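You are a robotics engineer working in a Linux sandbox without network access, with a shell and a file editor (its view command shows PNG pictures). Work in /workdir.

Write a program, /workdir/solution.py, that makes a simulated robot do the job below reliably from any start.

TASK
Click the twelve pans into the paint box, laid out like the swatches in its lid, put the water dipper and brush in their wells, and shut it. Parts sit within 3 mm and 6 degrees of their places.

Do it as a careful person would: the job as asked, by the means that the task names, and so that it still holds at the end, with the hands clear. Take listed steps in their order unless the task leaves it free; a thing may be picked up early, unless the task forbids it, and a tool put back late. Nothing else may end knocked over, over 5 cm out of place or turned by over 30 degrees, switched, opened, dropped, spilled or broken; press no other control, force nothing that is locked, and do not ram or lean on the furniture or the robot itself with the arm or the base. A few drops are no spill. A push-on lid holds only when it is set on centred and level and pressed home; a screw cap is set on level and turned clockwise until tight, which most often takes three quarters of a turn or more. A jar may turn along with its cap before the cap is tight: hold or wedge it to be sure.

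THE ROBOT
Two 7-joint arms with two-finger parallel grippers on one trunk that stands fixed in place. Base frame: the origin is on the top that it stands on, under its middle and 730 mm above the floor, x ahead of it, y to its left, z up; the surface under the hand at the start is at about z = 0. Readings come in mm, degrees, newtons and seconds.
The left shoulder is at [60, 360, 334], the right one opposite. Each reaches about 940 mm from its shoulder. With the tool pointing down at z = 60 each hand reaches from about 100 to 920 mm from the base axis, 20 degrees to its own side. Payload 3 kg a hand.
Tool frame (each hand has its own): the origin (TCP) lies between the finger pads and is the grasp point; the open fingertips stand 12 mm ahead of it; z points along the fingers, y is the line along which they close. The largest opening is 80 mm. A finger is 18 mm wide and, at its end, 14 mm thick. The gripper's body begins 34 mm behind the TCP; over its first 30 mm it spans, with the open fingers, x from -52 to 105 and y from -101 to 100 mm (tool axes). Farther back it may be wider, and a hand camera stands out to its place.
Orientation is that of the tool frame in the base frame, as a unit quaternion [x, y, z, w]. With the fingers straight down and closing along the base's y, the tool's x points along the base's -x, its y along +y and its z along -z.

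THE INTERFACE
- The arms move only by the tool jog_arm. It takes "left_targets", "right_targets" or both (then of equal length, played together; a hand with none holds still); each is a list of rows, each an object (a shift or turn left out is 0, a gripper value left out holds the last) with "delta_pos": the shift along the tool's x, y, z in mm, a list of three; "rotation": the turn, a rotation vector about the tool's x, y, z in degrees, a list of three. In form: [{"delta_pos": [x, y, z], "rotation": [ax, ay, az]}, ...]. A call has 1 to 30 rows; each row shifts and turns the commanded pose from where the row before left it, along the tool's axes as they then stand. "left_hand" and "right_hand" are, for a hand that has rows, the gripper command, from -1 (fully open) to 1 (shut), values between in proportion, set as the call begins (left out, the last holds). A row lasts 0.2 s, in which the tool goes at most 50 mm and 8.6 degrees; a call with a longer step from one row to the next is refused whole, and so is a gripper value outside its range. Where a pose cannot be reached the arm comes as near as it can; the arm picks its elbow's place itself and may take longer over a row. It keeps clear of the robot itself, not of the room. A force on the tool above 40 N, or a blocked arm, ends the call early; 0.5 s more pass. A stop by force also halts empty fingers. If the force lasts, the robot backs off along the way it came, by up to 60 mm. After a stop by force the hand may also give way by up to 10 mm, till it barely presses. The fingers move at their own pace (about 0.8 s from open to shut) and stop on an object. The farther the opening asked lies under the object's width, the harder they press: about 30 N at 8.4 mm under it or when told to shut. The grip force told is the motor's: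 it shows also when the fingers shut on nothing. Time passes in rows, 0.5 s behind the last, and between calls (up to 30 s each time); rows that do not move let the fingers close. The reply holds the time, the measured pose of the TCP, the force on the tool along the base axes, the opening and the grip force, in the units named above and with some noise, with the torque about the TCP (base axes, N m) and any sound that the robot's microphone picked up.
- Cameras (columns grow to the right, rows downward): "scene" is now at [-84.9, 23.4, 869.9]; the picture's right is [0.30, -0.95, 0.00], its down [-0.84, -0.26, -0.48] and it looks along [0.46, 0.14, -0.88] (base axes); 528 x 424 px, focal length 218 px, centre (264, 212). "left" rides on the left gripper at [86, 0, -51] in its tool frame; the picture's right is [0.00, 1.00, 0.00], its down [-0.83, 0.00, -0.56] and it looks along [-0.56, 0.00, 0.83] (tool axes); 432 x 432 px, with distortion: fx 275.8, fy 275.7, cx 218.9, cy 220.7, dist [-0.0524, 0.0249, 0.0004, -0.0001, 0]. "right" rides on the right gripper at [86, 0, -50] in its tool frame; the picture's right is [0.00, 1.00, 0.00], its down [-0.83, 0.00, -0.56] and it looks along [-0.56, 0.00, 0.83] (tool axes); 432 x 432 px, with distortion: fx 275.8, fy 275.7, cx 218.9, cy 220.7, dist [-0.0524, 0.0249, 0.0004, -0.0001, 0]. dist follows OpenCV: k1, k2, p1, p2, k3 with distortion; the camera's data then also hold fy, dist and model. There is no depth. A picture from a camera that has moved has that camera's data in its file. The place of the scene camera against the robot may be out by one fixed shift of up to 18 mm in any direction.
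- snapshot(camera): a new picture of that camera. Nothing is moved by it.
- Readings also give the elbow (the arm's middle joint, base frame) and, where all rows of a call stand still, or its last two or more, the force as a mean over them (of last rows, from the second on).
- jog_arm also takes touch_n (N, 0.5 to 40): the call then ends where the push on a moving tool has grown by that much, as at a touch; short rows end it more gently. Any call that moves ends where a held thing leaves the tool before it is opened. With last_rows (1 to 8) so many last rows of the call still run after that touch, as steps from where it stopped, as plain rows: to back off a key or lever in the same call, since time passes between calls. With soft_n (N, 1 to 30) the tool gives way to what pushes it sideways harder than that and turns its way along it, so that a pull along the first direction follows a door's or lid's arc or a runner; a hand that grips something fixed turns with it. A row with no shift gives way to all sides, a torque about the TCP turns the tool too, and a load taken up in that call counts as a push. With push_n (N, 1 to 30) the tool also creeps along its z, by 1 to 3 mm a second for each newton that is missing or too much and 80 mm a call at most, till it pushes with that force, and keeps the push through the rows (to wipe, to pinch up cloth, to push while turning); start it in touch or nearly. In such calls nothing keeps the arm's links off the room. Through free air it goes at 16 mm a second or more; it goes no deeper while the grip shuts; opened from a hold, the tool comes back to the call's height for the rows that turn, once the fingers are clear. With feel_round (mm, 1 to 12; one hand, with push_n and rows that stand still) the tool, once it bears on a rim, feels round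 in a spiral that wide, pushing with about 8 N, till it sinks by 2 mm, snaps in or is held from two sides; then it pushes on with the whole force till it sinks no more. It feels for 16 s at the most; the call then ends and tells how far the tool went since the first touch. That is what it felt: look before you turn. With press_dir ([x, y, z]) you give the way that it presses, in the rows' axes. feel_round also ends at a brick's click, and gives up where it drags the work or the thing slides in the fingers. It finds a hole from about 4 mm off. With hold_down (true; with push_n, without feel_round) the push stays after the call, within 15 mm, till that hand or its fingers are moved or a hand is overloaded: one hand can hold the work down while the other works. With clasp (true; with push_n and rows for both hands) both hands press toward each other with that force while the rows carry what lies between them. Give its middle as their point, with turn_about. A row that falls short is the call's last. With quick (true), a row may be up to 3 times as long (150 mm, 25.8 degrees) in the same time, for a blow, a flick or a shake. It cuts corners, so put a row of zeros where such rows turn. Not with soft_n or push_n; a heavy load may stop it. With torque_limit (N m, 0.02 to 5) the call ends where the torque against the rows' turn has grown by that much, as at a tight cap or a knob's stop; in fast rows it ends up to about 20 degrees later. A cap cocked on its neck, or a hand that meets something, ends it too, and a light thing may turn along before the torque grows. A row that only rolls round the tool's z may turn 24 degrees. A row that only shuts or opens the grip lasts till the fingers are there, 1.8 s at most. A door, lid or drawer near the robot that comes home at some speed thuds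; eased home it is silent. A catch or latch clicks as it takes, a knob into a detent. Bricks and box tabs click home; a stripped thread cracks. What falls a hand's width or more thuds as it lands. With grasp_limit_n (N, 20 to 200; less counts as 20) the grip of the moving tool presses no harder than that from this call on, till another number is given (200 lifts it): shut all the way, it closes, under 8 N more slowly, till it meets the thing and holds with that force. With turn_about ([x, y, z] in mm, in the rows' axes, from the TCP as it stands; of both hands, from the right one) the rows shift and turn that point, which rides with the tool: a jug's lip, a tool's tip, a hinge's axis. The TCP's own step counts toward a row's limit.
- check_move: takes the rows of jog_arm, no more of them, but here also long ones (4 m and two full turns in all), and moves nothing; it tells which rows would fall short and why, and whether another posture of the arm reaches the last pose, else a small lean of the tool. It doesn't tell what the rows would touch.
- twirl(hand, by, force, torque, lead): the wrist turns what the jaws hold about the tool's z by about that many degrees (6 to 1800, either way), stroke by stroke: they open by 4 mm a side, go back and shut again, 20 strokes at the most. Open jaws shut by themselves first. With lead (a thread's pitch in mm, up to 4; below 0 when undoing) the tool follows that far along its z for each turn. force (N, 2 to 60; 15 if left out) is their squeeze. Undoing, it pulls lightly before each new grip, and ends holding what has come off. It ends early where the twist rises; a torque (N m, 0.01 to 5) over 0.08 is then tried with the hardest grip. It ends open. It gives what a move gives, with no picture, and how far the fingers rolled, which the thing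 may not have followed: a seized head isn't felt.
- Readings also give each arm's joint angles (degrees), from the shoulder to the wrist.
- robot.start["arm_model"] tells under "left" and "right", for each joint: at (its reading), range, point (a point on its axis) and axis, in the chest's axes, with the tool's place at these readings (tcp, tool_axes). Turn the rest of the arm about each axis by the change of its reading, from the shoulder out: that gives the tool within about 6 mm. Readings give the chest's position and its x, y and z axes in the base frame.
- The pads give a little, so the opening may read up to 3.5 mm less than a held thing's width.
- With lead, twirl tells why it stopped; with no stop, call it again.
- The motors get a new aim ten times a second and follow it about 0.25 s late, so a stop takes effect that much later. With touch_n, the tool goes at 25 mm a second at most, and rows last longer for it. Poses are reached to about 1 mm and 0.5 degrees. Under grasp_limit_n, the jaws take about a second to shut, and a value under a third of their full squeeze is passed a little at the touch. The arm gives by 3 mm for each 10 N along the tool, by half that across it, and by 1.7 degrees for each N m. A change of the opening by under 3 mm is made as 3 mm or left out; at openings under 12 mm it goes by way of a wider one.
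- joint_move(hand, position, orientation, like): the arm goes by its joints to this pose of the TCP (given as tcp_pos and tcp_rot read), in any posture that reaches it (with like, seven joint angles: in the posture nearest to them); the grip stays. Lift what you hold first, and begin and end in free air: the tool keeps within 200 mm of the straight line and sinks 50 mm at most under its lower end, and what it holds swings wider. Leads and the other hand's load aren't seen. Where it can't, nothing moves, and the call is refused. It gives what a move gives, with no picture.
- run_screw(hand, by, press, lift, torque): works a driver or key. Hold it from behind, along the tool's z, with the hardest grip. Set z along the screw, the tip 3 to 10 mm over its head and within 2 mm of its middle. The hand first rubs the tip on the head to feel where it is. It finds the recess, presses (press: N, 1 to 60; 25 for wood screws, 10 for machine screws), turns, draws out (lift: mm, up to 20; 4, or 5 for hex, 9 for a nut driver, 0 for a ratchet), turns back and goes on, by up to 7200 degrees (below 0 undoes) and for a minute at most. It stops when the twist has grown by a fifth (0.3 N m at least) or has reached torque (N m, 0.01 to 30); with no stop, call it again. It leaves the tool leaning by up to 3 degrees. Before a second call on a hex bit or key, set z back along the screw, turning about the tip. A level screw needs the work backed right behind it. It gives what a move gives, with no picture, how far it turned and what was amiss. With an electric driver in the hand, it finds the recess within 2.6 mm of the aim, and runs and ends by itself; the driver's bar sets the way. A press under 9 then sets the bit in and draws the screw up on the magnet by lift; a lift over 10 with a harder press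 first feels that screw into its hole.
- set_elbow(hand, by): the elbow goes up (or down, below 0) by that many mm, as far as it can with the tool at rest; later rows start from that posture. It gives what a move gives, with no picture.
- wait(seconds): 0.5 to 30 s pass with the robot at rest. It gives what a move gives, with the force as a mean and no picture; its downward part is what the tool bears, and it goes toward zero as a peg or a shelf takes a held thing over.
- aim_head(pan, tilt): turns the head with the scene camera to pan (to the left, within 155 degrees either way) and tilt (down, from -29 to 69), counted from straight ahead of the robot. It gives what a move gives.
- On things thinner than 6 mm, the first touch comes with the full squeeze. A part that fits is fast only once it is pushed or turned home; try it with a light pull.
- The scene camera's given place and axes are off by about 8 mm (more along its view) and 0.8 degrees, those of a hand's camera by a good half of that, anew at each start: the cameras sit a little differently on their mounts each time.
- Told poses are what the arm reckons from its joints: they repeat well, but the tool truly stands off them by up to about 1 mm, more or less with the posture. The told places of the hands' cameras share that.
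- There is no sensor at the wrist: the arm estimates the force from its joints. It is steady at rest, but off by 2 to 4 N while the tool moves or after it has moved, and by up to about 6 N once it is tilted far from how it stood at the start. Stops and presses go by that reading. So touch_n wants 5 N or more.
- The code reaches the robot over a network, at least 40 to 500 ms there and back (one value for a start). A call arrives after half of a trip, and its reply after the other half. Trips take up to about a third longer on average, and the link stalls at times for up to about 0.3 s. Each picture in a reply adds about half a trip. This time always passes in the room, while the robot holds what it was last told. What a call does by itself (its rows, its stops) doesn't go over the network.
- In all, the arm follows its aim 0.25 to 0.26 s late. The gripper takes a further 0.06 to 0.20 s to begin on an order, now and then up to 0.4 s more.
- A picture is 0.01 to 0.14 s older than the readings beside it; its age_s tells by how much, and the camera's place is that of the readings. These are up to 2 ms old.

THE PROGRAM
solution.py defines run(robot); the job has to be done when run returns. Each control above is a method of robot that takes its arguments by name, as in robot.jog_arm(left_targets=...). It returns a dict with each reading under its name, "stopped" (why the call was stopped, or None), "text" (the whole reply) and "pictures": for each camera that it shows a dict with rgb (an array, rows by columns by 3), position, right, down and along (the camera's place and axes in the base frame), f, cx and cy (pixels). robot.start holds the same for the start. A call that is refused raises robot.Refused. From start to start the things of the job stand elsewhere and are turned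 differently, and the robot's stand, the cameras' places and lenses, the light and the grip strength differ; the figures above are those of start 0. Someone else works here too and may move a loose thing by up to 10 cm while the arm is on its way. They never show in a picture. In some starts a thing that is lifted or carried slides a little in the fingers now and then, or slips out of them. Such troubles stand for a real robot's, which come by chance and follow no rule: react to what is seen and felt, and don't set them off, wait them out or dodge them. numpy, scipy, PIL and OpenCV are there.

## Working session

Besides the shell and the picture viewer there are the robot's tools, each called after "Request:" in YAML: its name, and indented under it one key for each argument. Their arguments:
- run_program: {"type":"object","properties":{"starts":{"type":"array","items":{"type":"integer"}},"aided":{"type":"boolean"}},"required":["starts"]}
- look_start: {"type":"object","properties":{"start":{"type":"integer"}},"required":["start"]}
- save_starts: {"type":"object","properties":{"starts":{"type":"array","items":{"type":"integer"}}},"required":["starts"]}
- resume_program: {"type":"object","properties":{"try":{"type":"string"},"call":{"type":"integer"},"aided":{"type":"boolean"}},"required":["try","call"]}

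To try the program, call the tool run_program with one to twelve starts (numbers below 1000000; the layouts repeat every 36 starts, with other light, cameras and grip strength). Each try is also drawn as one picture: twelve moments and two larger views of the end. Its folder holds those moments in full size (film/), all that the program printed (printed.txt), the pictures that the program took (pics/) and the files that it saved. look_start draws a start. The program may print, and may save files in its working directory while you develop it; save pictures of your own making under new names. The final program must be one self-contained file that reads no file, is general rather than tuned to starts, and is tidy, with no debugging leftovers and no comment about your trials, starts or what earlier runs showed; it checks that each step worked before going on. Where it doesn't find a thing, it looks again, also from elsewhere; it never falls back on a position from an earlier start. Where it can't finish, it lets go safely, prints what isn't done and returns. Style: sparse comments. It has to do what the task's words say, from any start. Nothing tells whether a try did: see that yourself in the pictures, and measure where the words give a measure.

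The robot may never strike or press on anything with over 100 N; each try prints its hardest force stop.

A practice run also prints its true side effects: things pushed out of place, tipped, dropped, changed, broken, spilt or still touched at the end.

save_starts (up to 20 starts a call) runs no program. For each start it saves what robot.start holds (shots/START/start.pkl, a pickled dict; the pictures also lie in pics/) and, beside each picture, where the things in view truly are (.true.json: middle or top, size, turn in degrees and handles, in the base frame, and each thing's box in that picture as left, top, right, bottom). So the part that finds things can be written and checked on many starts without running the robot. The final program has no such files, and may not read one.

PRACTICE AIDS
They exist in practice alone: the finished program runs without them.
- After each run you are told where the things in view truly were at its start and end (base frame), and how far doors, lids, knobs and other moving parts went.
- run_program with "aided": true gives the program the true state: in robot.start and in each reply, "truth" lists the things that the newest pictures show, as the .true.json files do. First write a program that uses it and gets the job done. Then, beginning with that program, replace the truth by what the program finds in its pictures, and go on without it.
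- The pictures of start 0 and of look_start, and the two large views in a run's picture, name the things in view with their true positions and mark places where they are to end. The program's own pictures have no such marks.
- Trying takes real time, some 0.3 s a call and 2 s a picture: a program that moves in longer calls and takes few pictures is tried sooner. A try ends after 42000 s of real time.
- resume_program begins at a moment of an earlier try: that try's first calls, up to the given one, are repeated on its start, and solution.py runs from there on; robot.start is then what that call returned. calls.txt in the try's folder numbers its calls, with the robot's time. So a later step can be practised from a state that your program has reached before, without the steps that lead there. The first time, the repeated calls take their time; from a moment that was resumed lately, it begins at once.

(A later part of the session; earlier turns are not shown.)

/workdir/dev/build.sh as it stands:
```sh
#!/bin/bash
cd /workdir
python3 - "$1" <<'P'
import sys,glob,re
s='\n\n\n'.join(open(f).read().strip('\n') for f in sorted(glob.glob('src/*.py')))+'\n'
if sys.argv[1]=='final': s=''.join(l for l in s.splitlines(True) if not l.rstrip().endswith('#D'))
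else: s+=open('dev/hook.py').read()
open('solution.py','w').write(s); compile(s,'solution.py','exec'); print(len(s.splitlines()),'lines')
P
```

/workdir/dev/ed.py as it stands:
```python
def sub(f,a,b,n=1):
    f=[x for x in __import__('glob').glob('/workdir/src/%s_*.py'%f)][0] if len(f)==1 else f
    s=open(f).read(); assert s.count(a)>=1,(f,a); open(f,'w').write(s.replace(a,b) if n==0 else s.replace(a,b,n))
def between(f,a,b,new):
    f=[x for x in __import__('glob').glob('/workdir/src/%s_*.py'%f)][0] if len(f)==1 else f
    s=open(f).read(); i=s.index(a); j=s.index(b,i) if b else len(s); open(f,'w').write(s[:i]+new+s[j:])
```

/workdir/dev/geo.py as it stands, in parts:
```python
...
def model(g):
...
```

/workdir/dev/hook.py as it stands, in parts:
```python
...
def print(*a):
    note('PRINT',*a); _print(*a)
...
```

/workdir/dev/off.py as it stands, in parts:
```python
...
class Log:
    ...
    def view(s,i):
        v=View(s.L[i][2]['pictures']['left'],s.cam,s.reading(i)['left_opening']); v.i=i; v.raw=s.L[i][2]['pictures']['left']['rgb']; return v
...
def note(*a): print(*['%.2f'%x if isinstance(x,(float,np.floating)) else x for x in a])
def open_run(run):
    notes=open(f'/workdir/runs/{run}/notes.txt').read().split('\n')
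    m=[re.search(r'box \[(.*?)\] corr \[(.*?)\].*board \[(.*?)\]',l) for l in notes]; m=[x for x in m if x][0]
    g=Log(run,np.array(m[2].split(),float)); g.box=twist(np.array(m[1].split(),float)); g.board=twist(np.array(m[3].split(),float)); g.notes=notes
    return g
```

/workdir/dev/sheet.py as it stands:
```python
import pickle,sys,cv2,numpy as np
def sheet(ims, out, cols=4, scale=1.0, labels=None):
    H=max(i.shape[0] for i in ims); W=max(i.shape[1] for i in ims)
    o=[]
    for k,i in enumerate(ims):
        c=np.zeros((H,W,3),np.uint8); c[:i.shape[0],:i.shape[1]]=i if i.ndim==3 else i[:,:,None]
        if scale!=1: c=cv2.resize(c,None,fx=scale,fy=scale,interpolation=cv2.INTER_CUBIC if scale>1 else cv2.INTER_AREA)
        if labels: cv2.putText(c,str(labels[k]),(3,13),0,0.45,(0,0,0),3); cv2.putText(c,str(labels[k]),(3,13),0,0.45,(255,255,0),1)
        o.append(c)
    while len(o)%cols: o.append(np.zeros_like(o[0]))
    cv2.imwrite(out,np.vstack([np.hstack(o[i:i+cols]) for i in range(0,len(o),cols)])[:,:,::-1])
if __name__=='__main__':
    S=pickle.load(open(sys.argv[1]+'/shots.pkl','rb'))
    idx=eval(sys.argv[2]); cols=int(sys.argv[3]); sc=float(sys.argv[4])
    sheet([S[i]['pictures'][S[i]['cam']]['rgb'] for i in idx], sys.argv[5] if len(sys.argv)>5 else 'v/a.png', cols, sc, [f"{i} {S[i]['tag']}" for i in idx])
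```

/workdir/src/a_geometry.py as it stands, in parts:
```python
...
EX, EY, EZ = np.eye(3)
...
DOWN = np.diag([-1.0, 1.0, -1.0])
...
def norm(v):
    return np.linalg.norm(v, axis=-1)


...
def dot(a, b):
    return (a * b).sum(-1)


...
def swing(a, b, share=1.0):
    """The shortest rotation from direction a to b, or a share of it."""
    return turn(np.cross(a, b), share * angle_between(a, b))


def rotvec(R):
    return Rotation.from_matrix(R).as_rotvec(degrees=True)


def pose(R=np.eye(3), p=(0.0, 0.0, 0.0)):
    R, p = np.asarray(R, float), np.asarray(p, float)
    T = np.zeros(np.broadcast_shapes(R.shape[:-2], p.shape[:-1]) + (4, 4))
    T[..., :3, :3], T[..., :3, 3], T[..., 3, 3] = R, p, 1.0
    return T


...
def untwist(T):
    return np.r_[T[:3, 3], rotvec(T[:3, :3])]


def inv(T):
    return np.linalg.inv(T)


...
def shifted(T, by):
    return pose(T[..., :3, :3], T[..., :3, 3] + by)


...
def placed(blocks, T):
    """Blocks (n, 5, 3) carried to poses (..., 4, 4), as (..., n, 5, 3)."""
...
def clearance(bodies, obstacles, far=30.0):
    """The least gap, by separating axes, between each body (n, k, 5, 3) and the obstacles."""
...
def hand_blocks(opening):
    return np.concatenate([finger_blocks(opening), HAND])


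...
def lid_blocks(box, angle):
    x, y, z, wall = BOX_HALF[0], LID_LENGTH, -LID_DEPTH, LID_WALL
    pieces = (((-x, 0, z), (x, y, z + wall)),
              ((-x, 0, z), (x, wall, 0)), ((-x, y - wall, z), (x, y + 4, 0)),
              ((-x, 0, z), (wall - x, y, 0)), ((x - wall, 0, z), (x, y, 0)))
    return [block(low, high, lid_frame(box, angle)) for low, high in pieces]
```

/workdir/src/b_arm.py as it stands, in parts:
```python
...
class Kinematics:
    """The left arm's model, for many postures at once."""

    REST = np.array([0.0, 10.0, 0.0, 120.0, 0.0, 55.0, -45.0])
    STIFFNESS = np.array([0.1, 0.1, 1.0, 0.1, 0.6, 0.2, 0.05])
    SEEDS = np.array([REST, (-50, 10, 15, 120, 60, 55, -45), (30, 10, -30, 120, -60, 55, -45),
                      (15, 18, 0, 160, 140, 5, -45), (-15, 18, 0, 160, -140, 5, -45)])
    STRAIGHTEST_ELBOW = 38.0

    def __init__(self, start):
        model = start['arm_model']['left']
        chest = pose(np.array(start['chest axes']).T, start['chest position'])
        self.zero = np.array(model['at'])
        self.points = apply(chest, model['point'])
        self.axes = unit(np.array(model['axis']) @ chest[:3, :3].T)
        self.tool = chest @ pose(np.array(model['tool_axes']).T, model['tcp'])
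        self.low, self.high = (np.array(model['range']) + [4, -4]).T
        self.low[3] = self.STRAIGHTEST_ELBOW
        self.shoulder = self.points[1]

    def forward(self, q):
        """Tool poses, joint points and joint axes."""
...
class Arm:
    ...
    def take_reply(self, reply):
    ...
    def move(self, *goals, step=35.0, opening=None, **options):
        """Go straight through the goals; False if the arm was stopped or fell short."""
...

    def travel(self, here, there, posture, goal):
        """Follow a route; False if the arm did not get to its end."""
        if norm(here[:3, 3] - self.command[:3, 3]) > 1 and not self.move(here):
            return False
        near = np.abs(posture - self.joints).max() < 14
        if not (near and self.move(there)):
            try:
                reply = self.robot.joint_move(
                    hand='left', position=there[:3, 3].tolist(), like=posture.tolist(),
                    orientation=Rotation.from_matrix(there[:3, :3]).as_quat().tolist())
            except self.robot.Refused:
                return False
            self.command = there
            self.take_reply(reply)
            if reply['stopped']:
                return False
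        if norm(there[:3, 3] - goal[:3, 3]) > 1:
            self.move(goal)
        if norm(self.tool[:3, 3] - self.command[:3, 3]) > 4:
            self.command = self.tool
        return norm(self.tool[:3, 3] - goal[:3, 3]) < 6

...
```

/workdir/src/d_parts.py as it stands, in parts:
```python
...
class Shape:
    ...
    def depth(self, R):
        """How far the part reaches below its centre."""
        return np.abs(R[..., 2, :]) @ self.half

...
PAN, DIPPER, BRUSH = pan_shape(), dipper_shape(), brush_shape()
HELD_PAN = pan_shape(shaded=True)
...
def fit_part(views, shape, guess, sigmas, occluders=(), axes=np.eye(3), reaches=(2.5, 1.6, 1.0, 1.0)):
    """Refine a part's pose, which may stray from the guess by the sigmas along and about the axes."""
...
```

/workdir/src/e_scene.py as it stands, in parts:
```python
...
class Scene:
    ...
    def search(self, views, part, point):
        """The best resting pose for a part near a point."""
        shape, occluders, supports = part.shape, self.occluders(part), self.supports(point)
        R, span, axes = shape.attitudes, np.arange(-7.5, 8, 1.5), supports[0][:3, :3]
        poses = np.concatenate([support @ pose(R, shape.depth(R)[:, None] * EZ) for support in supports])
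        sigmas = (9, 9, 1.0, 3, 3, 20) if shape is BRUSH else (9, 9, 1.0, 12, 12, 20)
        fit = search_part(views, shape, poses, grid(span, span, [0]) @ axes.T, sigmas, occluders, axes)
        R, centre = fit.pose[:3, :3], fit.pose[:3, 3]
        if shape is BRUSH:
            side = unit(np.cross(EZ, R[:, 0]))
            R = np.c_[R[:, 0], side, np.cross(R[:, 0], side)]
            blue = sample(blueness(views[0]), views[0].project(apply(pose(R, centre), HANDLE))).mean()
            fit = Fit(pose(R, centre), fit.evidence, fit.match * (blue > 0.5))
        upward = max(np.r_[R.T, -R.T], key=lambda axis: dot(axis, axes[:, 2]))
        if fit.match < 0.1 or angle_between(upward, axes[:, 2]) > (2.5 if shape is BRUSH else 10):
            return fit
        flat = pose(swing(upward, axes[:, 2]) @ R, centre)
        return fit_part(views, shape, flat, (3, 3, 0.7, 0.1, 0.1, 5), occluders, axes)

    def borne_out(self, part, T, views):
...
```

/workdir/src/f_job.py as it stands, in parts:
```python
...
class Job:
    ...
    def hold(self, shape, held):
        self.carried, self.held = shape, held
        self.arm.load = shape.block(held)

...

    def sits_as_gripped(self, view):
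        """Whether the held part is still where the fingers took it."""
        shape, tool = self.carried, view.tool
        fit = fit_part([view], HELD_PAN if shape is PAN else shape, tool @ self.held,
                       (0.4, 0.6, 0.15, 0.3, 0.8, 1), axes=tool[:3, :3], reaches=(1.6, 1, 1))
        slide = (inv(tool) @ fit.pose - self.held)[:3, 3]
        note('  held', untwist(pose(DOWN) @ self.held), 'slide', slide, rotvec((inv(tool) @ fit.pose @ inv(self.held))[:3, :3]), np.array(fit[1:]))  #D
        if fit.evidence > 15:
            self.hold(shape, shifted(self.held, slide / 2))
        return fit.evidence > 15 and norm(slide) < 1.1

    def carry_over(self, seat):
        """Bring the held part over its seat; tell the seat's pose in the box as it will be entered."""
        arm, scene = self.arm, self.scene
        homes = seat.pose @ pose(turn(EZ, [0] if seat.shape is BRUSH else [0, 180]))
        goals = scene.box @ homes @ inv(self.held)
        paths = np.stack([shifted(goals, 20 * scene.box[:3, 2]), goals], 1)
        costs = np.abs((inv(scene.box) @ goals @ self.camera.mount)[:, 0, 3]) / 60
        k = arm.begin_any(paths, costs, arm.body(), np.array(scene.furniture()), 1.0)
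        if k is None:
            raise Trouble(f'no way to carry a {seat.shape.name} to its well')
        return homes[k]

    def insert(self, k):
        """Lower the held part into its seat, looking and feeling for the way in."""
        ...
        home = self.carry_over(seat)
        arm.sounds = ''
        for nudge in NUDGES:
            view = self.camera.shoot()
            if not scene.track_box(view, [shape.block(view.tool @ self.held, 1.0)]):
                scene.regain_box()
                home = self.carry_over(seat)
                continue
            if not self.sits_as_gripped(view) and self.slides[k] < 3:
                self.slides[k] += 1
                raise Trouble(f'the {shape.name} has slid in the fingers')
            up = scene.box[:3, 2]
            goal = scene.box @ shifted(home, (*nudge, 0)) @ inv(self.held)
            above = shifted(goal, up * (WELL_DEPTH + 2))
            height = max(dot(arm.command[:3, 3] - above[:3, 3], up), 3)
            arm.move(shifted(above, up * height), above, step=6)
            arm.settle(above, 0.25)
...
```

```bash
cd /workdir && cat > dev/lidgap.py <<'E'
import sys; sys.path.insert(0,'/workdir/dev')
from off import *
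g=open_run(sys.argv[1]); M=g.arm.model; lid=np.array(lid_blocks(g.box,150)); prev=None
for i,(n,kw,out) in enumerate(g.L):
    if isinstance(out,dict) and 'left_joint angles' in out:
        q=np.array(out['left_joint angles'])
        for t in out.get('truth',[]):
            if t['name']=='paint box lid':
                s=str({k:v for k,v in t.items() if k not in('name','box')})
                if i==0 or s!=last: print(i,s[:200])
                last=s
        if prev is not None:
            Q=np.linspace(prev,q,30); T=M.forward(Q)[0]; B=hand_blocks(out['left_opening'])
            G=np.array([clearance(placed(B[k:k+1],T),lid) for k in range(len(B))])
            if G.min()<float(sys.argv[2]): print(i,n,'gap %.1f'%G.min(),'block',np.unravel_index(G.argmin(),G.shape),T[-1,:3,3],out['left_opening'],out['left_wrist_force'])
        prev=q
E
python3 dev/lidgap.py 011_start2 6 | cut -c1-200
```

```text
0 {'centre': [588.0, 335.0, 34.0], 'handles': [[595.0, 396.0, 72.0]], 'moves': 'turns', 'axis': [-0.99, 0.1, -0.01], 'pivot': [582.0, 267.0, 15.0], 'now': 150.0, 'shut_open': [0.0, 150.0]}
59 {'centre': [589.0, 335.0, 34.0], 'handles': [[595.0, 396.0, 72.0]], 'moves': 'turns', 'axis': [-0.99, 0.1, -0.01], 'pivot': [582.0, 267.0, 15.0], 'now': 150.0, 'shut_open': [0.0, 150.0]}
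132 {'centre': [589.0, 335.0, 34.0], 'handles': [[595.0, 396.0, 72.0]], 'moves': 'turns', 'axis': [-0.99, 0.1, -0.01], 'pivot': [582.0, 268.0, 15.0], 'now': 150.0, 'shut_open': [0.0, 150.0]}
170 jog_arm gap 0.8 block (np.int64(3), np.int64(29)) [571.57 244.85  30.46] 29.2 [-0.6, -0.1, 1.1]
171 jog_arm gap 0.8 block (np.int64(3), np.int64(0)) [571.57 244.85  30.46] 34.3 [-0.7, 0.2, 1.4]
172 jog_arm gap 0.8 block (np.int64(3), np.int64(0)) [572.47 245.85  46.54] 34.3 [-0.3, 0.1, -0.4]
177 {'centre': [589.0, 335.0, 33.0], 'handles': [[595.0, 397.0, 70.0]], 'moves': 'turns', 'axis': [-0.99, 0.1, 0.0], 'pivot': [582.0, 268.0, 14.0], 'now': 150.0, 'shut_open': [0.0, 150.0]}
178 {'centre': [589.0, 335.0, 33.0], 'handles': [[595.0, 397.0, 70.0]], 'moves': 'turns', 'axis': [-0.99, 0.1, 0.0], 'pivot': [582.0, 268.0, 14.0], 'now': 149.8, 'shut_open': [0.0, 150.0]}
179 {'centre': [589.0, 335.0, 35.0], 'handles': [[595.0, 395.0, 73.0]], 'moves': 'turns', 'axis': [-0.99, 0.1, 0.0], 'pivot': [582.0, 267.0, 14.0], 'now': 148.3, 'shut_open': [0.0, 150.0]}
180 {'centre': [588.0, 332.0, 41.0], 'handles': [[593.0, 388.0, 85.0]], 'moves': 'turns', 'axis': [-1.0, 0.09, 0.0], 'pivot': [582.0, 267.0, 13.0], 'now': 141.9, 'shut_open': [0.0, 150.0]}
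181 {'centre': [589.0, 335.0, 34.0], 'handles': [[595.0, 396.0, 72.0]], 'moves': 'turns', 'axis': [-0.99, 0.1, -0.01], 'pivot': [582.0, 267.0, 15.0], 'now': 150.0, 'shut_open': [0.0, 150.0]}
199 jog_arm gap 2.4 block (np.int64(6), np.int64(29)) [714.97 308.05  16.48] 48.1 [2.2, 0.1, 0.7]
200 jog_arm gap 2.4 block (np.int64(6), np.int64(0)) [714.97 308.05  16.48] 29.2 [1.9, -0.3, 1.0]
201 jog_arm gap 2.4 block (np.int64(6), np.int64(0)) [730.34 310.55  53.87] 29.2 [0.7, 0.6, 0.3]
233 {'centre': [589.0, 335.0, 34.0], 'handles': [[595.0, 396.0, 71.0]], 'moves': 'turns', 'axis': [-0.99, 0.1, 0.0], 'pivot': [583.0, 267.0, 15.0], 'now': 150.0, 'shut_open': [0.0, 150.0]}
233 jog_arm gap 1.0 block (np.int64(3), np.int64(29)) [619.02 240.42  30.96] 29.2 [-0.8, 0.7, 1.2]
234 {'centre': [589.0, 335.0, 34.0], 'handles': [[595.0, 396.0, 72.0]], 'moves': 'turns', 'axis': [-0.99, 0.1, -0.01], 'pivot': [583.0, 267.0, 15.0], 'now': 150.0, 'shut_open': [0.0, 150.0]}
234 jog_arm gap 1.0 block (np.int64(3), np.int64(0)) [619.38 240.4   31.11] 34.3 [-0.2, 1.1, 0.1]
235 jog_arm gap 1.1 block (np.int64(3), np.int64(0)) [619.91 241.96  47.08] 34.3 [0.9, 0.1, -0.2]
239 {'centre': [589.0, 335.0, 34.0], 'handles': [[595.0, 396.0, 71.0]], 'moves': 'turns', 'axis': [-0.99, 0.1, 0.0], 'pivot': [583.0, 267.0, 15.0], 'now': 150.0, 'shut_open': [0.0, 150.0]}
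240 {'centre': [589.0, 335.0, 33.0], 'handles': [[596.0, 397.0, 70.0]], 'moves': 'turns', 'axis': [-0.99, 0.1, 0.0], 'pivot': [583.0, 268.0, 14.0], 'now': 150.0, 'shut_open': [0.0, 150.0]}
242 {'centre': [590.0, 335.0, 33.0], 'handles': [[596.0, 396.0, 71.0]], 'moves': 'turns', 'axis': [-0.99, 0.1, 0.0], 'pivot': [583.0, 267.0, 14.0], 'now': 149.6, 'shut_open': [0.0, 150.0]}
243 {'centre': [589.0, 335.0, 34.0], 'handles': [[595.0, 396.0, 72.0]], 'moves': 'turns', 'axis': [-0.99, 0.1, -0.01], 'pivot': [583.0, 267.0, 15.0], 'now': 150.0, 'shut_open': [0.0, 150.0]}
272 jog_arm gap 1.6 block (np.int64(6), np.int64(29)) [502.6  252.52  30.84] 29.2 [-0.7, 0.1, 1.3]
273 jog_arm gap 0.9 block (np.int64(0), np.int64(29)) [502.07 252.55  30.06] 34.3 [-0.7, 0.1, 0.6]
274 jog_arm gap 0.9 block (np.int64(0), np.int64(0)) [501.85 253.43  45.63] 34.3 [0.7, 1.1, -0.4]
280 {'centre': [589.0, 335.0, 34.0], 'handles': [[595.0, 396.0, 72.0]], 'moves': 'turns', 'axis': [-0.99, 0.1, -0.01], 'pivot': [583.0, 267.0, 15.0], 'now': 149.8, 'shut_open': [0.0, 150.0]}
281 {'centre': [589.0, 334.0, 36.0], 'handles': [[595.0, 394.0, 76.0]], 'moves': 'turns', 'axis': [-1.0, 0.1, -0.01], 'pivot': [583.0, 267.0, 15.0], 'now': 147.9, 'shut_open': [0.0, 150.0]}
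281 jog_arm gap 5.7 block (np.int64(6), np.int64(29)) [501.38 251.81  35.23] 0.0 [-5.2, 0.3, 20.6]
282 {'centre': [589.0, 335.0, 34.0], 'handles': [[595.0, 396.0, 72.0]], 'moves': 'turns', 'axis': [-0.99, 0.1, -0.01], 'pivot': [583.0, 267.0, 15.0], 'now': 150.0, 'shut_open': [0.0, 150.0]}
282 jog_arm gap 5.7 block (np.int64(6), np.int64(0)) [501.71 252.44  37.06] 0.0 [0.7, -0.6, 0.1]
```

```bash
cd /workdir && cat > /tmp/e4.py <<'E'
import sys; sys.path.insert(0,'/workdir/dev')
from ed import *
sub('b','''    STRAIGHTEST_ELBOW = 38.0
''','''    STRAIGHTEST_ELBOW, STRAIGHTEST_WRIST = 38.0, -12.0
''')
sub('b','self.low[3] = self.STRAIGHTEST_ELBOW','self.low[3], self.low[5] = self.STRAIGHTEST_ELBOW, self.STRAIGHTEST_WRIST')
between('b','    def travel(self','        if norm(there[:3, 3] - goal[:3, 3]) > 1:','''    def swing_to(self, goal, posture):
        """Go by the joints, in two stages where the whole way is refused."""
        try:
            reply = self.robot.joint_move(hand='left', position=goal[:3, 3].tolist(), like=posture.tolist(),
                                          orientation=Rotation.from_matrix(goal[:3, :3]).as_quat().tolist())
        except self.robot.Refused:
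            halfway = (self.joints + posture) / 2
            return (np.abs(posture - halfway).max() > 15
                    and self.swing_to(self.model.forward(halfway[None])[0][0], halfway)
                    and np.abs(self.joints - halfway).max() < 12 and self.swing_to(goal, posture))
        self.command = goal
        self.take_reply(reply)
        return not reply['stopped']

    def travel(self, here, there, posture, goal):
        """Follow a route; False if the arm did not get to its end."""
        if norm(here[:3, 3] - self.command[:3, 3]) > 1 and not self.move(here):
            return False
        near = np.abs(posture - self.joints).max() < 14
        if not (near and self.move(there)) and not self.swing_to(there, posture):
            return False
''')
between('f','    def sits_as_gripped(','    def carry_over(','''    def check_hold(self, view):
        """See how far the held part has slid down in the fingers; False if it is not to be relied on."""
        shape, tool = self.carried, view.tool
        fits = [fit_part([view], HELD_PAN if shape is PAN else shape, tool @ shifted(self.held, slide * EZ),
                         (0.15, 0.6, 1.5, 0.3, 0.8, 1), axes=tool[:3, :3], reaches=(1.6, 1, 1))
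                for slide in (0, 1.5, 3)]
        fit = max(fits, key=lambda fit: fit.evidence + 8 * (fit is fits[0]))
        slide = (inv(tool) @ fit.pose - self.held)[:3, 3]
        note('  held', untwist(pose(DOWN) @ self.held), 'slide', slide, rotvec((inv(tool) @ fit.pose @ inv(self.held))[:3, :3]), np.array([f.evidence for f in fits]))  #D
        if fit.evidence < (15 if abs(slide[2]) < 1 else 35) or not -1.5 < slide[2] < 4:
            return False
        self.hold(shape, shifted(self.held, slide * (0, 0.5, 1)))
        return True

''')
sub('f','self.sits_as_gripped(view)','self.check_hold(view)')
sub('e','''        flat = pose(swing(upward, axes[:, 2]) @ R, centre)
        return fit_part(views, shape, flat, (3, 3, 0.7, 0.1, 0.1, 5), occluders, axes)
''','''        R, sight = swing(upward, axes[:, 2]) @ R, centre - views[0].eye
        rise = min((dot(support[:3, 3] - centre, axes[:, 2]) + shape.depth(axes.T @ R) for support in supports),
                   key=abs)
        flat = pose(R, centre + sight * rise / dot(sight, axes[:, 2]))
        return fit_part(views, shape, flat, (3, 3, 0.4, 0.1, 0.1, 5), occluders, axes)
''')
E
python3 /tmp/e4.py; python3 dev/plan_all.py | grep -E "NONE|c[12][0-9]"; dev/build.sh dev
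```

```text
0 14 2.2s lid 15 [[45, 0, 30, 15]] f|NONE red pa [222. 334.] t0|f|f|f
2 14 1.9s lid 43 [[45, 0, 30, 0]] f|f|f|f|f|f|waterc [862. -39.] t0 c16 l30
3 14 1.9s lid 56 [[-45, 180, 30, 0]] f|gray p [866. 190.] t90 c18 l14|f|f
11 14 2.4s lid 54 [[-45, 180, 30, 0]] f|f|f|f|teal p [ 56. 134.] t90 c27 l45
14 13 2.1s lid 47 [[45, 0, 30, 0]] f|f|NONE waterc [865. -46.] t0
15 14 2.4s lid 34 [[45, 0, 30, 15]] f|f|f|NONE gray p [904. 183.] t31|f|waterc [835. -37.] t0 c15 l30
24 14 2.9s lid 59 [[-45, 180, 30, 0]] f|f|f|f|orange [164. 180.] t24 c12 l10|f
28 14 2.6s lid 55 [[-45, 180, 30, 0]] f|f|beige  [849. 197.] t90 c18 l14|f|waterc [799. -85.] t0 c9 l23
35 11 2.1s lid 55 [[-45, 180, 30, 0]] f|f|f|f|f|NONE waterc [862. -14.] t0
1751 lines
```

Request:
run_program:
  starts: [1,2]
  aided: true

```text
start 1: the program ran to its end; ended at 945 s after 795 calls; force stops 0; side effects: none; picture: runs/013_start1/film.png
truly, at the start (base frame, mm): paint box middle [450.0, 100.0, 15.0], turned -180.0 degrees; water dipper middle [214.0, -91.0, 17.0], turned -175.0 degrees; watercolor brush middle [706.0, -66.0, 14.0], turned -63.0 degrees; yellow paint pan middle [270.0, 62.0, 15.0], turned 132.0 degrees; orange paint pan middle [208.0, 65.0, 15.0], turned 60.0 degrees; red paint pan middle [115.0, 235.0, 7.0], turned 46.0 degrees; pink paint pan middle [681.0, 74.0, 15.0], turned 130.0 degrees; purple paint pan middle [64.0, 57.0, 13.0], turned -106.0 degrees; blue paint pan middle [554.0, 249.0, 7.0], turned -30.0 degrees; teal paint pan middle [115.0, 101.0, 15.0], turned -157.0 degrees; green paint pan middle [575.0, 184.0, 12.0], turned -167.0 degrees; beige paint pan middle [761.0, 96.0, 15.0], turned 93.0 degrees; brown paint pan middle [660.0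, 226.0, 7.0], turned 162.0 degrees; gray paint pan middle [767.0, 161.0, 15.0], turned -139.0 degrees; black paint pan middle [404.0, 243.0, 7.0], turned 100.0 degrees; paint box lid middle [450.0, -35.0, 46.0], turned to 150.0 degrees (shut 0.0, open 150.0)
truly, at the end (base frame, mm): paint box middle [451.0, 100.0, 15.0], turned -180.0 degrees; water dipper middle [377.0, 78.0, 26.0], turned 79.0 degrees; watercolor brush middle [451.0, 149.0, 23.0], turned -180.0 degrees; yellow paint pan middle [529.0, 56.0, 24.0], turned -180.0 degrees; orange paint pan middle [505.0, 56.0, 24.0], turned 180.0 degrees; red paint pan middle [482.0, 56.0, 24.0], turned 1.0 degrees; pink paint pan middle [458.0, 56.0, 24.0], turned 180.0 degrees; purple paint pan middle [435.0, 56.0, 24.0], turned -180.0 degrees; blue paint pan middle [411.0, 56.0, 24.0], turned 180.0 degrees; teal paint pan middle [529.0, 106.0, 24.0], turned -180.0 degrees; green paint pan middle [505.0, 106.0, 24.0], turned 180.0 degrees; beige paint pan middle [482.0, 106.0, 24.0], turned 180.0 degrees; brown paint pan middle [458.0, 106.0, 24.0], turned -180.0 degrees; gray paint pan middle [435.0, 106.0, 24.0], turned -180.0 degrees; black paint pan middle [411.0, 106.0, 24.0], turned 0.0 degrees; paint box lid middle [451.0, 101.0, 35.0], turned to -0.0 degrees (shut 0.0, open 150.0)
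truly, parts that move: paint box lid turns from 0 (shut) to 150 (open) degrees: 150 at the start, -0 to 150 on the way, -0 at the end
Trying again: the pan does not lie as it did.
Trying again: the colour of a pan is in doubt.
Trying again: the colour of a pan is in doubt.
Trying again: the pan does not lie as it did.
The paint box is filled and shut.
cpu 78 s, wall 934 s, 796 calls, 112 pictures

start 2: the program ran to its end; ended at 1709 s after 1300 calls; force stops 0; side effects: paint brush is still touched; picture: runs/013_start2/film.png
truly, at the start (base frame, mm): paint box middle [574.0, 199.0, 12.0], turned -6.0 degrees; water dipper middle [293.0, -14.0, 17.0], turned 149.0 degrees; watercolor brush middle [862.0, -39.0, 14.0], turned 28.0 degrees; yellow paint pan middle [612.0, 53.0, 15.0], turned -137.0 degrees; orange paint pan middle [244.0, 278.0, 7.0], turned -160.0 degrees; red paint pan middle [240.0, 50.0, 15.0], turned -37.0 degrees; pink paint pan middle [691.0, 88.0, 15.0], turned -145.0 degrees; purple paint pan middle [174.0, 153.0, 15.0], turned 63.0 degrees; blue paint pan middle [712.0, 307.0, 7.0], turned -160.0 degrees; teal paint pan middle [284.0, 146.0, 15.0], turned -169.0 degrees; green paint pan middle [720.0, 179.0, 13.0], turned 154.0 degrees; beige paint pan middle [851.0, 236.0, 7.0], turned -77.0 degrees; brown paint pan middle [762.0, 90.0, 15.0], turned -71.0 degrees; gray paint pan middle [897.0, 93.0, 15.0], turned -119.0 degrees; black paint pan middle [427.0, 240.0, 7.0], turned 86.0 degrees; paint box lid middle [588.0, 335.0, 34.0], turned to 150.0 degrees (shut 0.0, open 150.0)
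truly, at the end (base frame, mm): paint box middle [578.0, 198.0, 13.0], turned -5.0 degrees; water dipper middle [653.0, 213.0, 22.0], turned -155.0 degrees; watercolor brush middle [698.0, -83.0, 208.0], turned 30.0 degrees; orange paint pan middle [527.0, 247.0, 18.0], turned 174.0 degrees; red paint pan middle [551.0, 245.0, 18.0], turned -5.0 degrees; pink paint pan middle [574.0, 243.0, 18.0], turned 174.0 degrees; purple paint pan middle [598.0, 241.0, 18.0], turned 174.0 degrees; blue paint pan middle [621.0, 238.0, 18.0], turned 175.0 degrees; teal paint pan middle [499.0, 200.0, 21.0], turned 174.0 degrees; green paint pan middle [523.0, 197.0, 21.0], turned 175.0 degrees; beige paint pan middle [546.0, 195.0, 21.0], turned 175.0 degrees; brown paint pan middle [569.0, 193.0, 21.0], turned -6.0 degrees; gray paint pan middle [593.0, 191.0, 22.0], turned -5.0 degrees; black paint pan middle [616.0, 189.0, 22.0], turned 175.0 degrees; green project board middle [550.0, 10.0, 4.0], turned 180.0 degrees; paint box leaflet middle [497.0, -296.0, 133.0], turned 177.0 degrees
truly, parts that move: paint box lid turns from 0 (shut) to 150 (open) degrees: 150 at the start, 141.3 to 150 on the way, 150 at the end
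Trying again: the pan does not lie as it did.
Trying again: a brush would not go into its well.
insert(k)
    ~~~~~~~~~~~^^^
  File "solution.py", line 1493, in insert
    scene.regain_box()
    ~~~~~~~~~~~~~~~~^^
  File "solution.py", line 1181, in regain_box
    views = self.survey() if attempt else self.look(self.box[:3, 3], 330)
            ~~~~~~~~~~~^^
  File "solution.py", line 1132, in survey
    return [view for xy in next(self.surveys) for view in self.look(np.r_[xy, 0.0], 290)]
                                                          ~~~~~~~~~^^^^^^^^^^^^^^^^^^^^^
  File "solution.py", line 1125, in look
    return [self.camera.shoot()]
            ~~~~~~~~~~~~~~~~~^^
  File "solution.py", line 532, in shoot
    self.arm.take_reply(self.robot.wait(seconds=0.5))
                        ~~~~~~~~~~~~~~~^^^^^^^^^^^^^
  File "solution.py", line 1734, in call
    if len(s.log)>CAP: raise KeyError('dev cap')
                       ^^^^^^^^^^^^^^^^^^^^^^^^^
KeyError: 'dev cap'

cpu 104 s, wall 1581 s, 1301 calls, 258 pictures
```

```bash
cd /workdir; awk -F'[][]' '$2>440' runs/013_start1/notes.txt | grep -v -E "track|above|hover|press .*snap" | grep -v -E "^\[[456].*(press|place|heard|top|touch)" | cut -c1-190
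```

```text
[443] STOW pan 6 0.00 [115.19 100.91  14.86] 7 t 515.20
[445] grasp FETCH [   5.5     0.      9.53   -0.   -150.     -0.  ] cost 33.83 lean 30.00 [ 50.7   2.   14.8 169.2  73.7  30.7  17.7]
[451]   gripped 29.30 30.00 [ 0.24 -0.42 -0.22]
[454] set down [240.    55.    14.99] lean 27.00 tilt 2.86
[461] STOW pan 4 0.00 [64.08 57.54 12.7 ] 5 t 536.30
[465] grasp FETCH [   4.16   -4.51   10.   -153.09   37.28   51.91] cost 44.02 lean 24.49 [  98.6    4.5   -6.3  163.5  148.1   13.6 -193.8]
[471]   gripped 34.20 36.44 [-0.41 -0.1   0.02]
[474] set down [240.   55.   19.6] lean -21.00 tilt 18.33
[514] STOW pan 4 0.00 [244.78  59.    23.  ] 1 t 609.90
[518] grasp direct [  0.   0.  12.   0. 180.   0.] cost 0.00 lean 26.29 [ 60.6  12.1   6.3 148.3 -31.5  42.6 -56. ]
[521] PRINT Trying again: the pan does not lie as it did.
[528] STOW pan 2 0.00 [114.49 235.5    6.72] 6 t 625.20
[530] grasp FETCH [   1.03   -4.84    9.95  -88.54 -109.34  -36.67] cost 44.08 lean 45.00 [ 46.3   9.8   3.1 166.7  16.3  48.3   2. ]
[536]   gripped 18.20 24.82 [-0.06 -0.37 -0.27]
[541] set down [660.   145.    14.55] lean 45.00 tilt 0.16
[551] STOW pan 2 0.00 [660.56 146.43  14.51] 2 t 652.80
[553] grasp direct [  0.   0.  12.   0. 180.   0.] cost 0.00 lean 0.00 [ 20.8  37.2  -1.2 106.9   1.3  35.7  19.1]
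[559]   gripped 29.30 30.00 [-0.32 -0.1  -0.18]
[566]   held [  0.12   0.   -11.88   0.14   0.12  -0.16] slide [0.01 0.05 0.21] [ 0.03  0.07 -0.21] [54.87 54.88 18.29]
[587]   seated 2 [-0.08  0.03 -0.13  0.42 -0.38  0.5 ] [80.45  0.79]
[587] no look [1000.07   -2.87   13.72]
[587] STOW pan 6 10.13 [1000.07   -2.87   13.72] 1 t 691.60
[587] PRINT Trying again: the colour of a pan is in doubt.
[589] no look [1000.07   -2.87   13.72]
[589] STOW pan 6 10.13 [1000.07   -2.87   13.72] 1 t 693.40
[589] PRINT Trying again: the colour of a pan is in doubt.
[596] STOW pan 4 0.00 [249.94  54.92  14.88] 1 t 699.00
[598] grasp direct [  0.   0.  12. 180.  -0.   0.] cost 0.00 lean 14.71 [ 59.9   8.3  -0.8 157.8 -45.   20.7 -48. ]
[601] PRINT Trying again: the pan does not lie as it did.
[606] STOW dipper 12 0.00 [214.04 -90.99  16.92] 0 t 712.10
[608] grasp direct [  0.     0.    11.   109.58 142.8    0.  ] cost 0.00 lean 0.00 [ 68.2  18.7   2.5 141.2  -2.3  20.   -1.4]
[614]   gripped 32.70 34.00 [0.36 0.4  0.29]
[621]   held [  0.3    0.   -11.3    0.07   0.12   0.  ] slide [-0.04  0.33  0.28] [-0.01  0.3   0.  ] [71.17 65.55 13.59]
[631]   seated 12 [ 0.05  0.35  0.24 -0.69 -1.36  0.07] [75.68  0.64]
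[636] STOW brush 13 0.00 [705.75 -65.52  13.87] 0 t 747.90
[638] grasp direct [-14.    0.    9.7   0.  180.    0. ] cost 0.00 lean 0.00 [ 32.4  58.8   0.7  66.9  -0.9  54.2 -29.1]
[644]   gripped 11.80 12.50 [ 0.06 -0.64 -0.08]
[651]   held [13.55  0.   -9.64 -0.09 -0.03 -0.15] slide [-0.03  0.25 -0.39] [-0.01  0.24 -0.37] [57.49 55.03 41.04]
[658]   seated 13 [-0.35  0.11  0.71 -0.1   0.54 -0.17] [97.02  0.47]
[661] STOW pan 4 0.00 [245.8   62.81  19.09] 1 t 780.00
[663] grasp FETCH [ -5.7   -1.18  10.4    0.   150.     0.  ] cost 36.70 lean 13.94 [ 41.2   9.3  14.6 153.6   1.9  30.8 -90.9]
[669]   gripped 30.40 30.00 [ 0.44 -0.   -0.04]
[674] set down [240.    25.    15.94] lean -21.00 tilt 9.07
[685] STOW pan 4 0.00 [245.15  20.67  17.36] 1 t 812.30
[689] grasp FETCH [ -6.47   0.     2.68 149.66  -0.   100.  ] cost 35.25 lean 22.50 [  49.8   18.9   10.4  138.6   -3.4   45.7 -174.8]
[695]   gripped 29.30 30.00 [ 0.13 -0.66  0.75]
[700] set down [240.   -35.    17.64] lean 45.00 tilt 22.41
[707]   place pan [239.38  55.51  14.33] tilt 0 ev 305 m 0.89 1 2
[707]   place pan [239.41 -36.24  14.5 ] tilt 0 ev 110 m 0.86 1 0
[707] STOW pan 6 0.00 [239.38  55.51  14.33] 3 t 839.70
[709] grasp direct [  0.   0.  12. 180.  -0.   0.] cost 0.00 lean 0.00 [ 60.7   6.8  -1.  163.5   1.4   9.5  28.2]
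[715]   gripped 29.30 30.00 [-0.13 -0.84 -0.2 ]
[722]   held [ -0.16   0.   -11.86  -0.01  -0.15 179.87] slide [-0.    0.02  2.09] [ 0.03 -0.22 -0.21] [52.4  53.35 53.46]
[724]   touch [0.41 0.06 1.57] [-0.8 -1.   0.6]
[730]   top 1.72 
[730]   press [0. 0. 0.] [-1.  -0.5  1.4] [529.5 105.7  43.8] 
[731]   press [-1.9 -0.7  6.2] [-2.9 -1.2  7.6] [529.6 105.8  43.7] 
[732]   press [-2.   0.6 12.8] [-3.   0.1 14.2] [529.5 105.6  43.6] 
[733]   press [-4.8  2.  19.9] [-5.8  1.5 21.3] [529.6 105.5  43.4] 
[734]    call jog_arm ['heard: snap']
[739]   seated 6 [-0.13  0.09  0.19 -0.11  1.36  0.09] [78.41  0.71]
[744]   place pan [239.24 -36.35  14.32] tilt 0 ev 219 m 0.92 1 1
[744] STOW pan 4 0.00 [239.24 -36.35  14.32] 2 t 878.50
[748] grasp direct [  0.   0.  12. 180.  -0.   0.] cost 0.00 lean 0.00 [ 57.5  15.    6.9 148.8  -6.2  16.6 -50.5]
[754]   gripped 29.30 30.00 [ 0.09 -0.39  0.2 ]
[761]   held [  -0.32    0.    -12.03    0.01    0.19 -179.89] slide [ 0.01  0.23 -0.18] [0.01 0.14 0.  ] [50.13 50.07  1.7 ]
[764]   touch [-0.45 -0.35  1.17] [-0.4  0.3  0.7]
[770]   top 1.72 
[770]   press [0. 0. 0.] [-1.  -0.1 -0.1] [434.4  55.1  44. ] 
[771]   press [-2.   1.4  7.6] [-3.   1.3  7.5] [434.5  54.9  43.7] 
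[772]   press [-1.7  1.1 14.3] [-2.7  1.  14.2] [434.5  54.9  43.6] 
[773]    call jog_arm ['heard: snap']
[778]   seated 4 [ 0.33  0.03 -0.06 -0.13  0.4  -0.14] [82.04  0.8 ]
[781]   seated 0 [ 0.01  0.2   0.2  -0.21  0.14 -0.04] [41.19  0.36]
[781]   seated 1 [ 0.09  0.16 -0.01 -0.1  -0.34 -0.16] [77.37  0.78]
[781]   seated 2 [ 0.08  0.01 -0.09 -0.07  0.12  0.23] [79.79  0.78]
[781]   seated 3 [ 0.06 -0.11 -0.26 -0.04  0.03 -0.06] [96.21  0.77]
[781]   seated 4 [ 0.1  -0.01 -0.29 -0.41  0.13 -0.21] [79.25  0.78]
[781]   seated 5 [ 0.09  0.02 -0.05 -0.11 -0.08 -0.05] [74.38  0.78]
[781]   seated 6 [-0.02 -0.03 -0.18  0.19 -0.29  0.17] [58.68  0.5 ]
[781]   seated 7 [-0.07  0.06 -0.02 -0.08 -0.11 -0.02] [71.28  0.43]
[781]   seated 8 [ 0.09  0.07 -0.15 -0.22 -0.28 -0.21] [72.8   0.47]
[781]   seated 9 [ 0.09 -0.06  0.02  0.09  0.09  0.23] [104.47   0.77]
[781]   seated 10 [ 0.01 -0.06 -0.19  0.22 -0.09  0.02] [87.82  0.82]
[781]   seated 11 [ 0.03 -0.08 -0.02  0.1   0.29 -0.11] [77.24  0.74]
[781]   seated 12 [ 0.46  0.14  0.54 -0.22 -0.26  0.1 ] [64.4   0.52]
[781]   seated 13 [-0.7   0.13 -0.02  0.04  0.28 -0.14] [95.56  0.55]
[786] lid [-45. 180.  30.   0.] [ 58.2  44.5  -8.4  83.7 -12.8  76.4  56.7]
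[788]    call jog_arm ['heard: click']
[792]   top 0.06 heard: click
[792]   press [0. 0. 0.] [-1.8  0.1  0.1] [450.  152.9  51. ] heard: click
[795] PRINT The paint box is filled and shut.
[795] PRINT cpu 78 s, wall 934 s, 796 calls, 112 pictures
```

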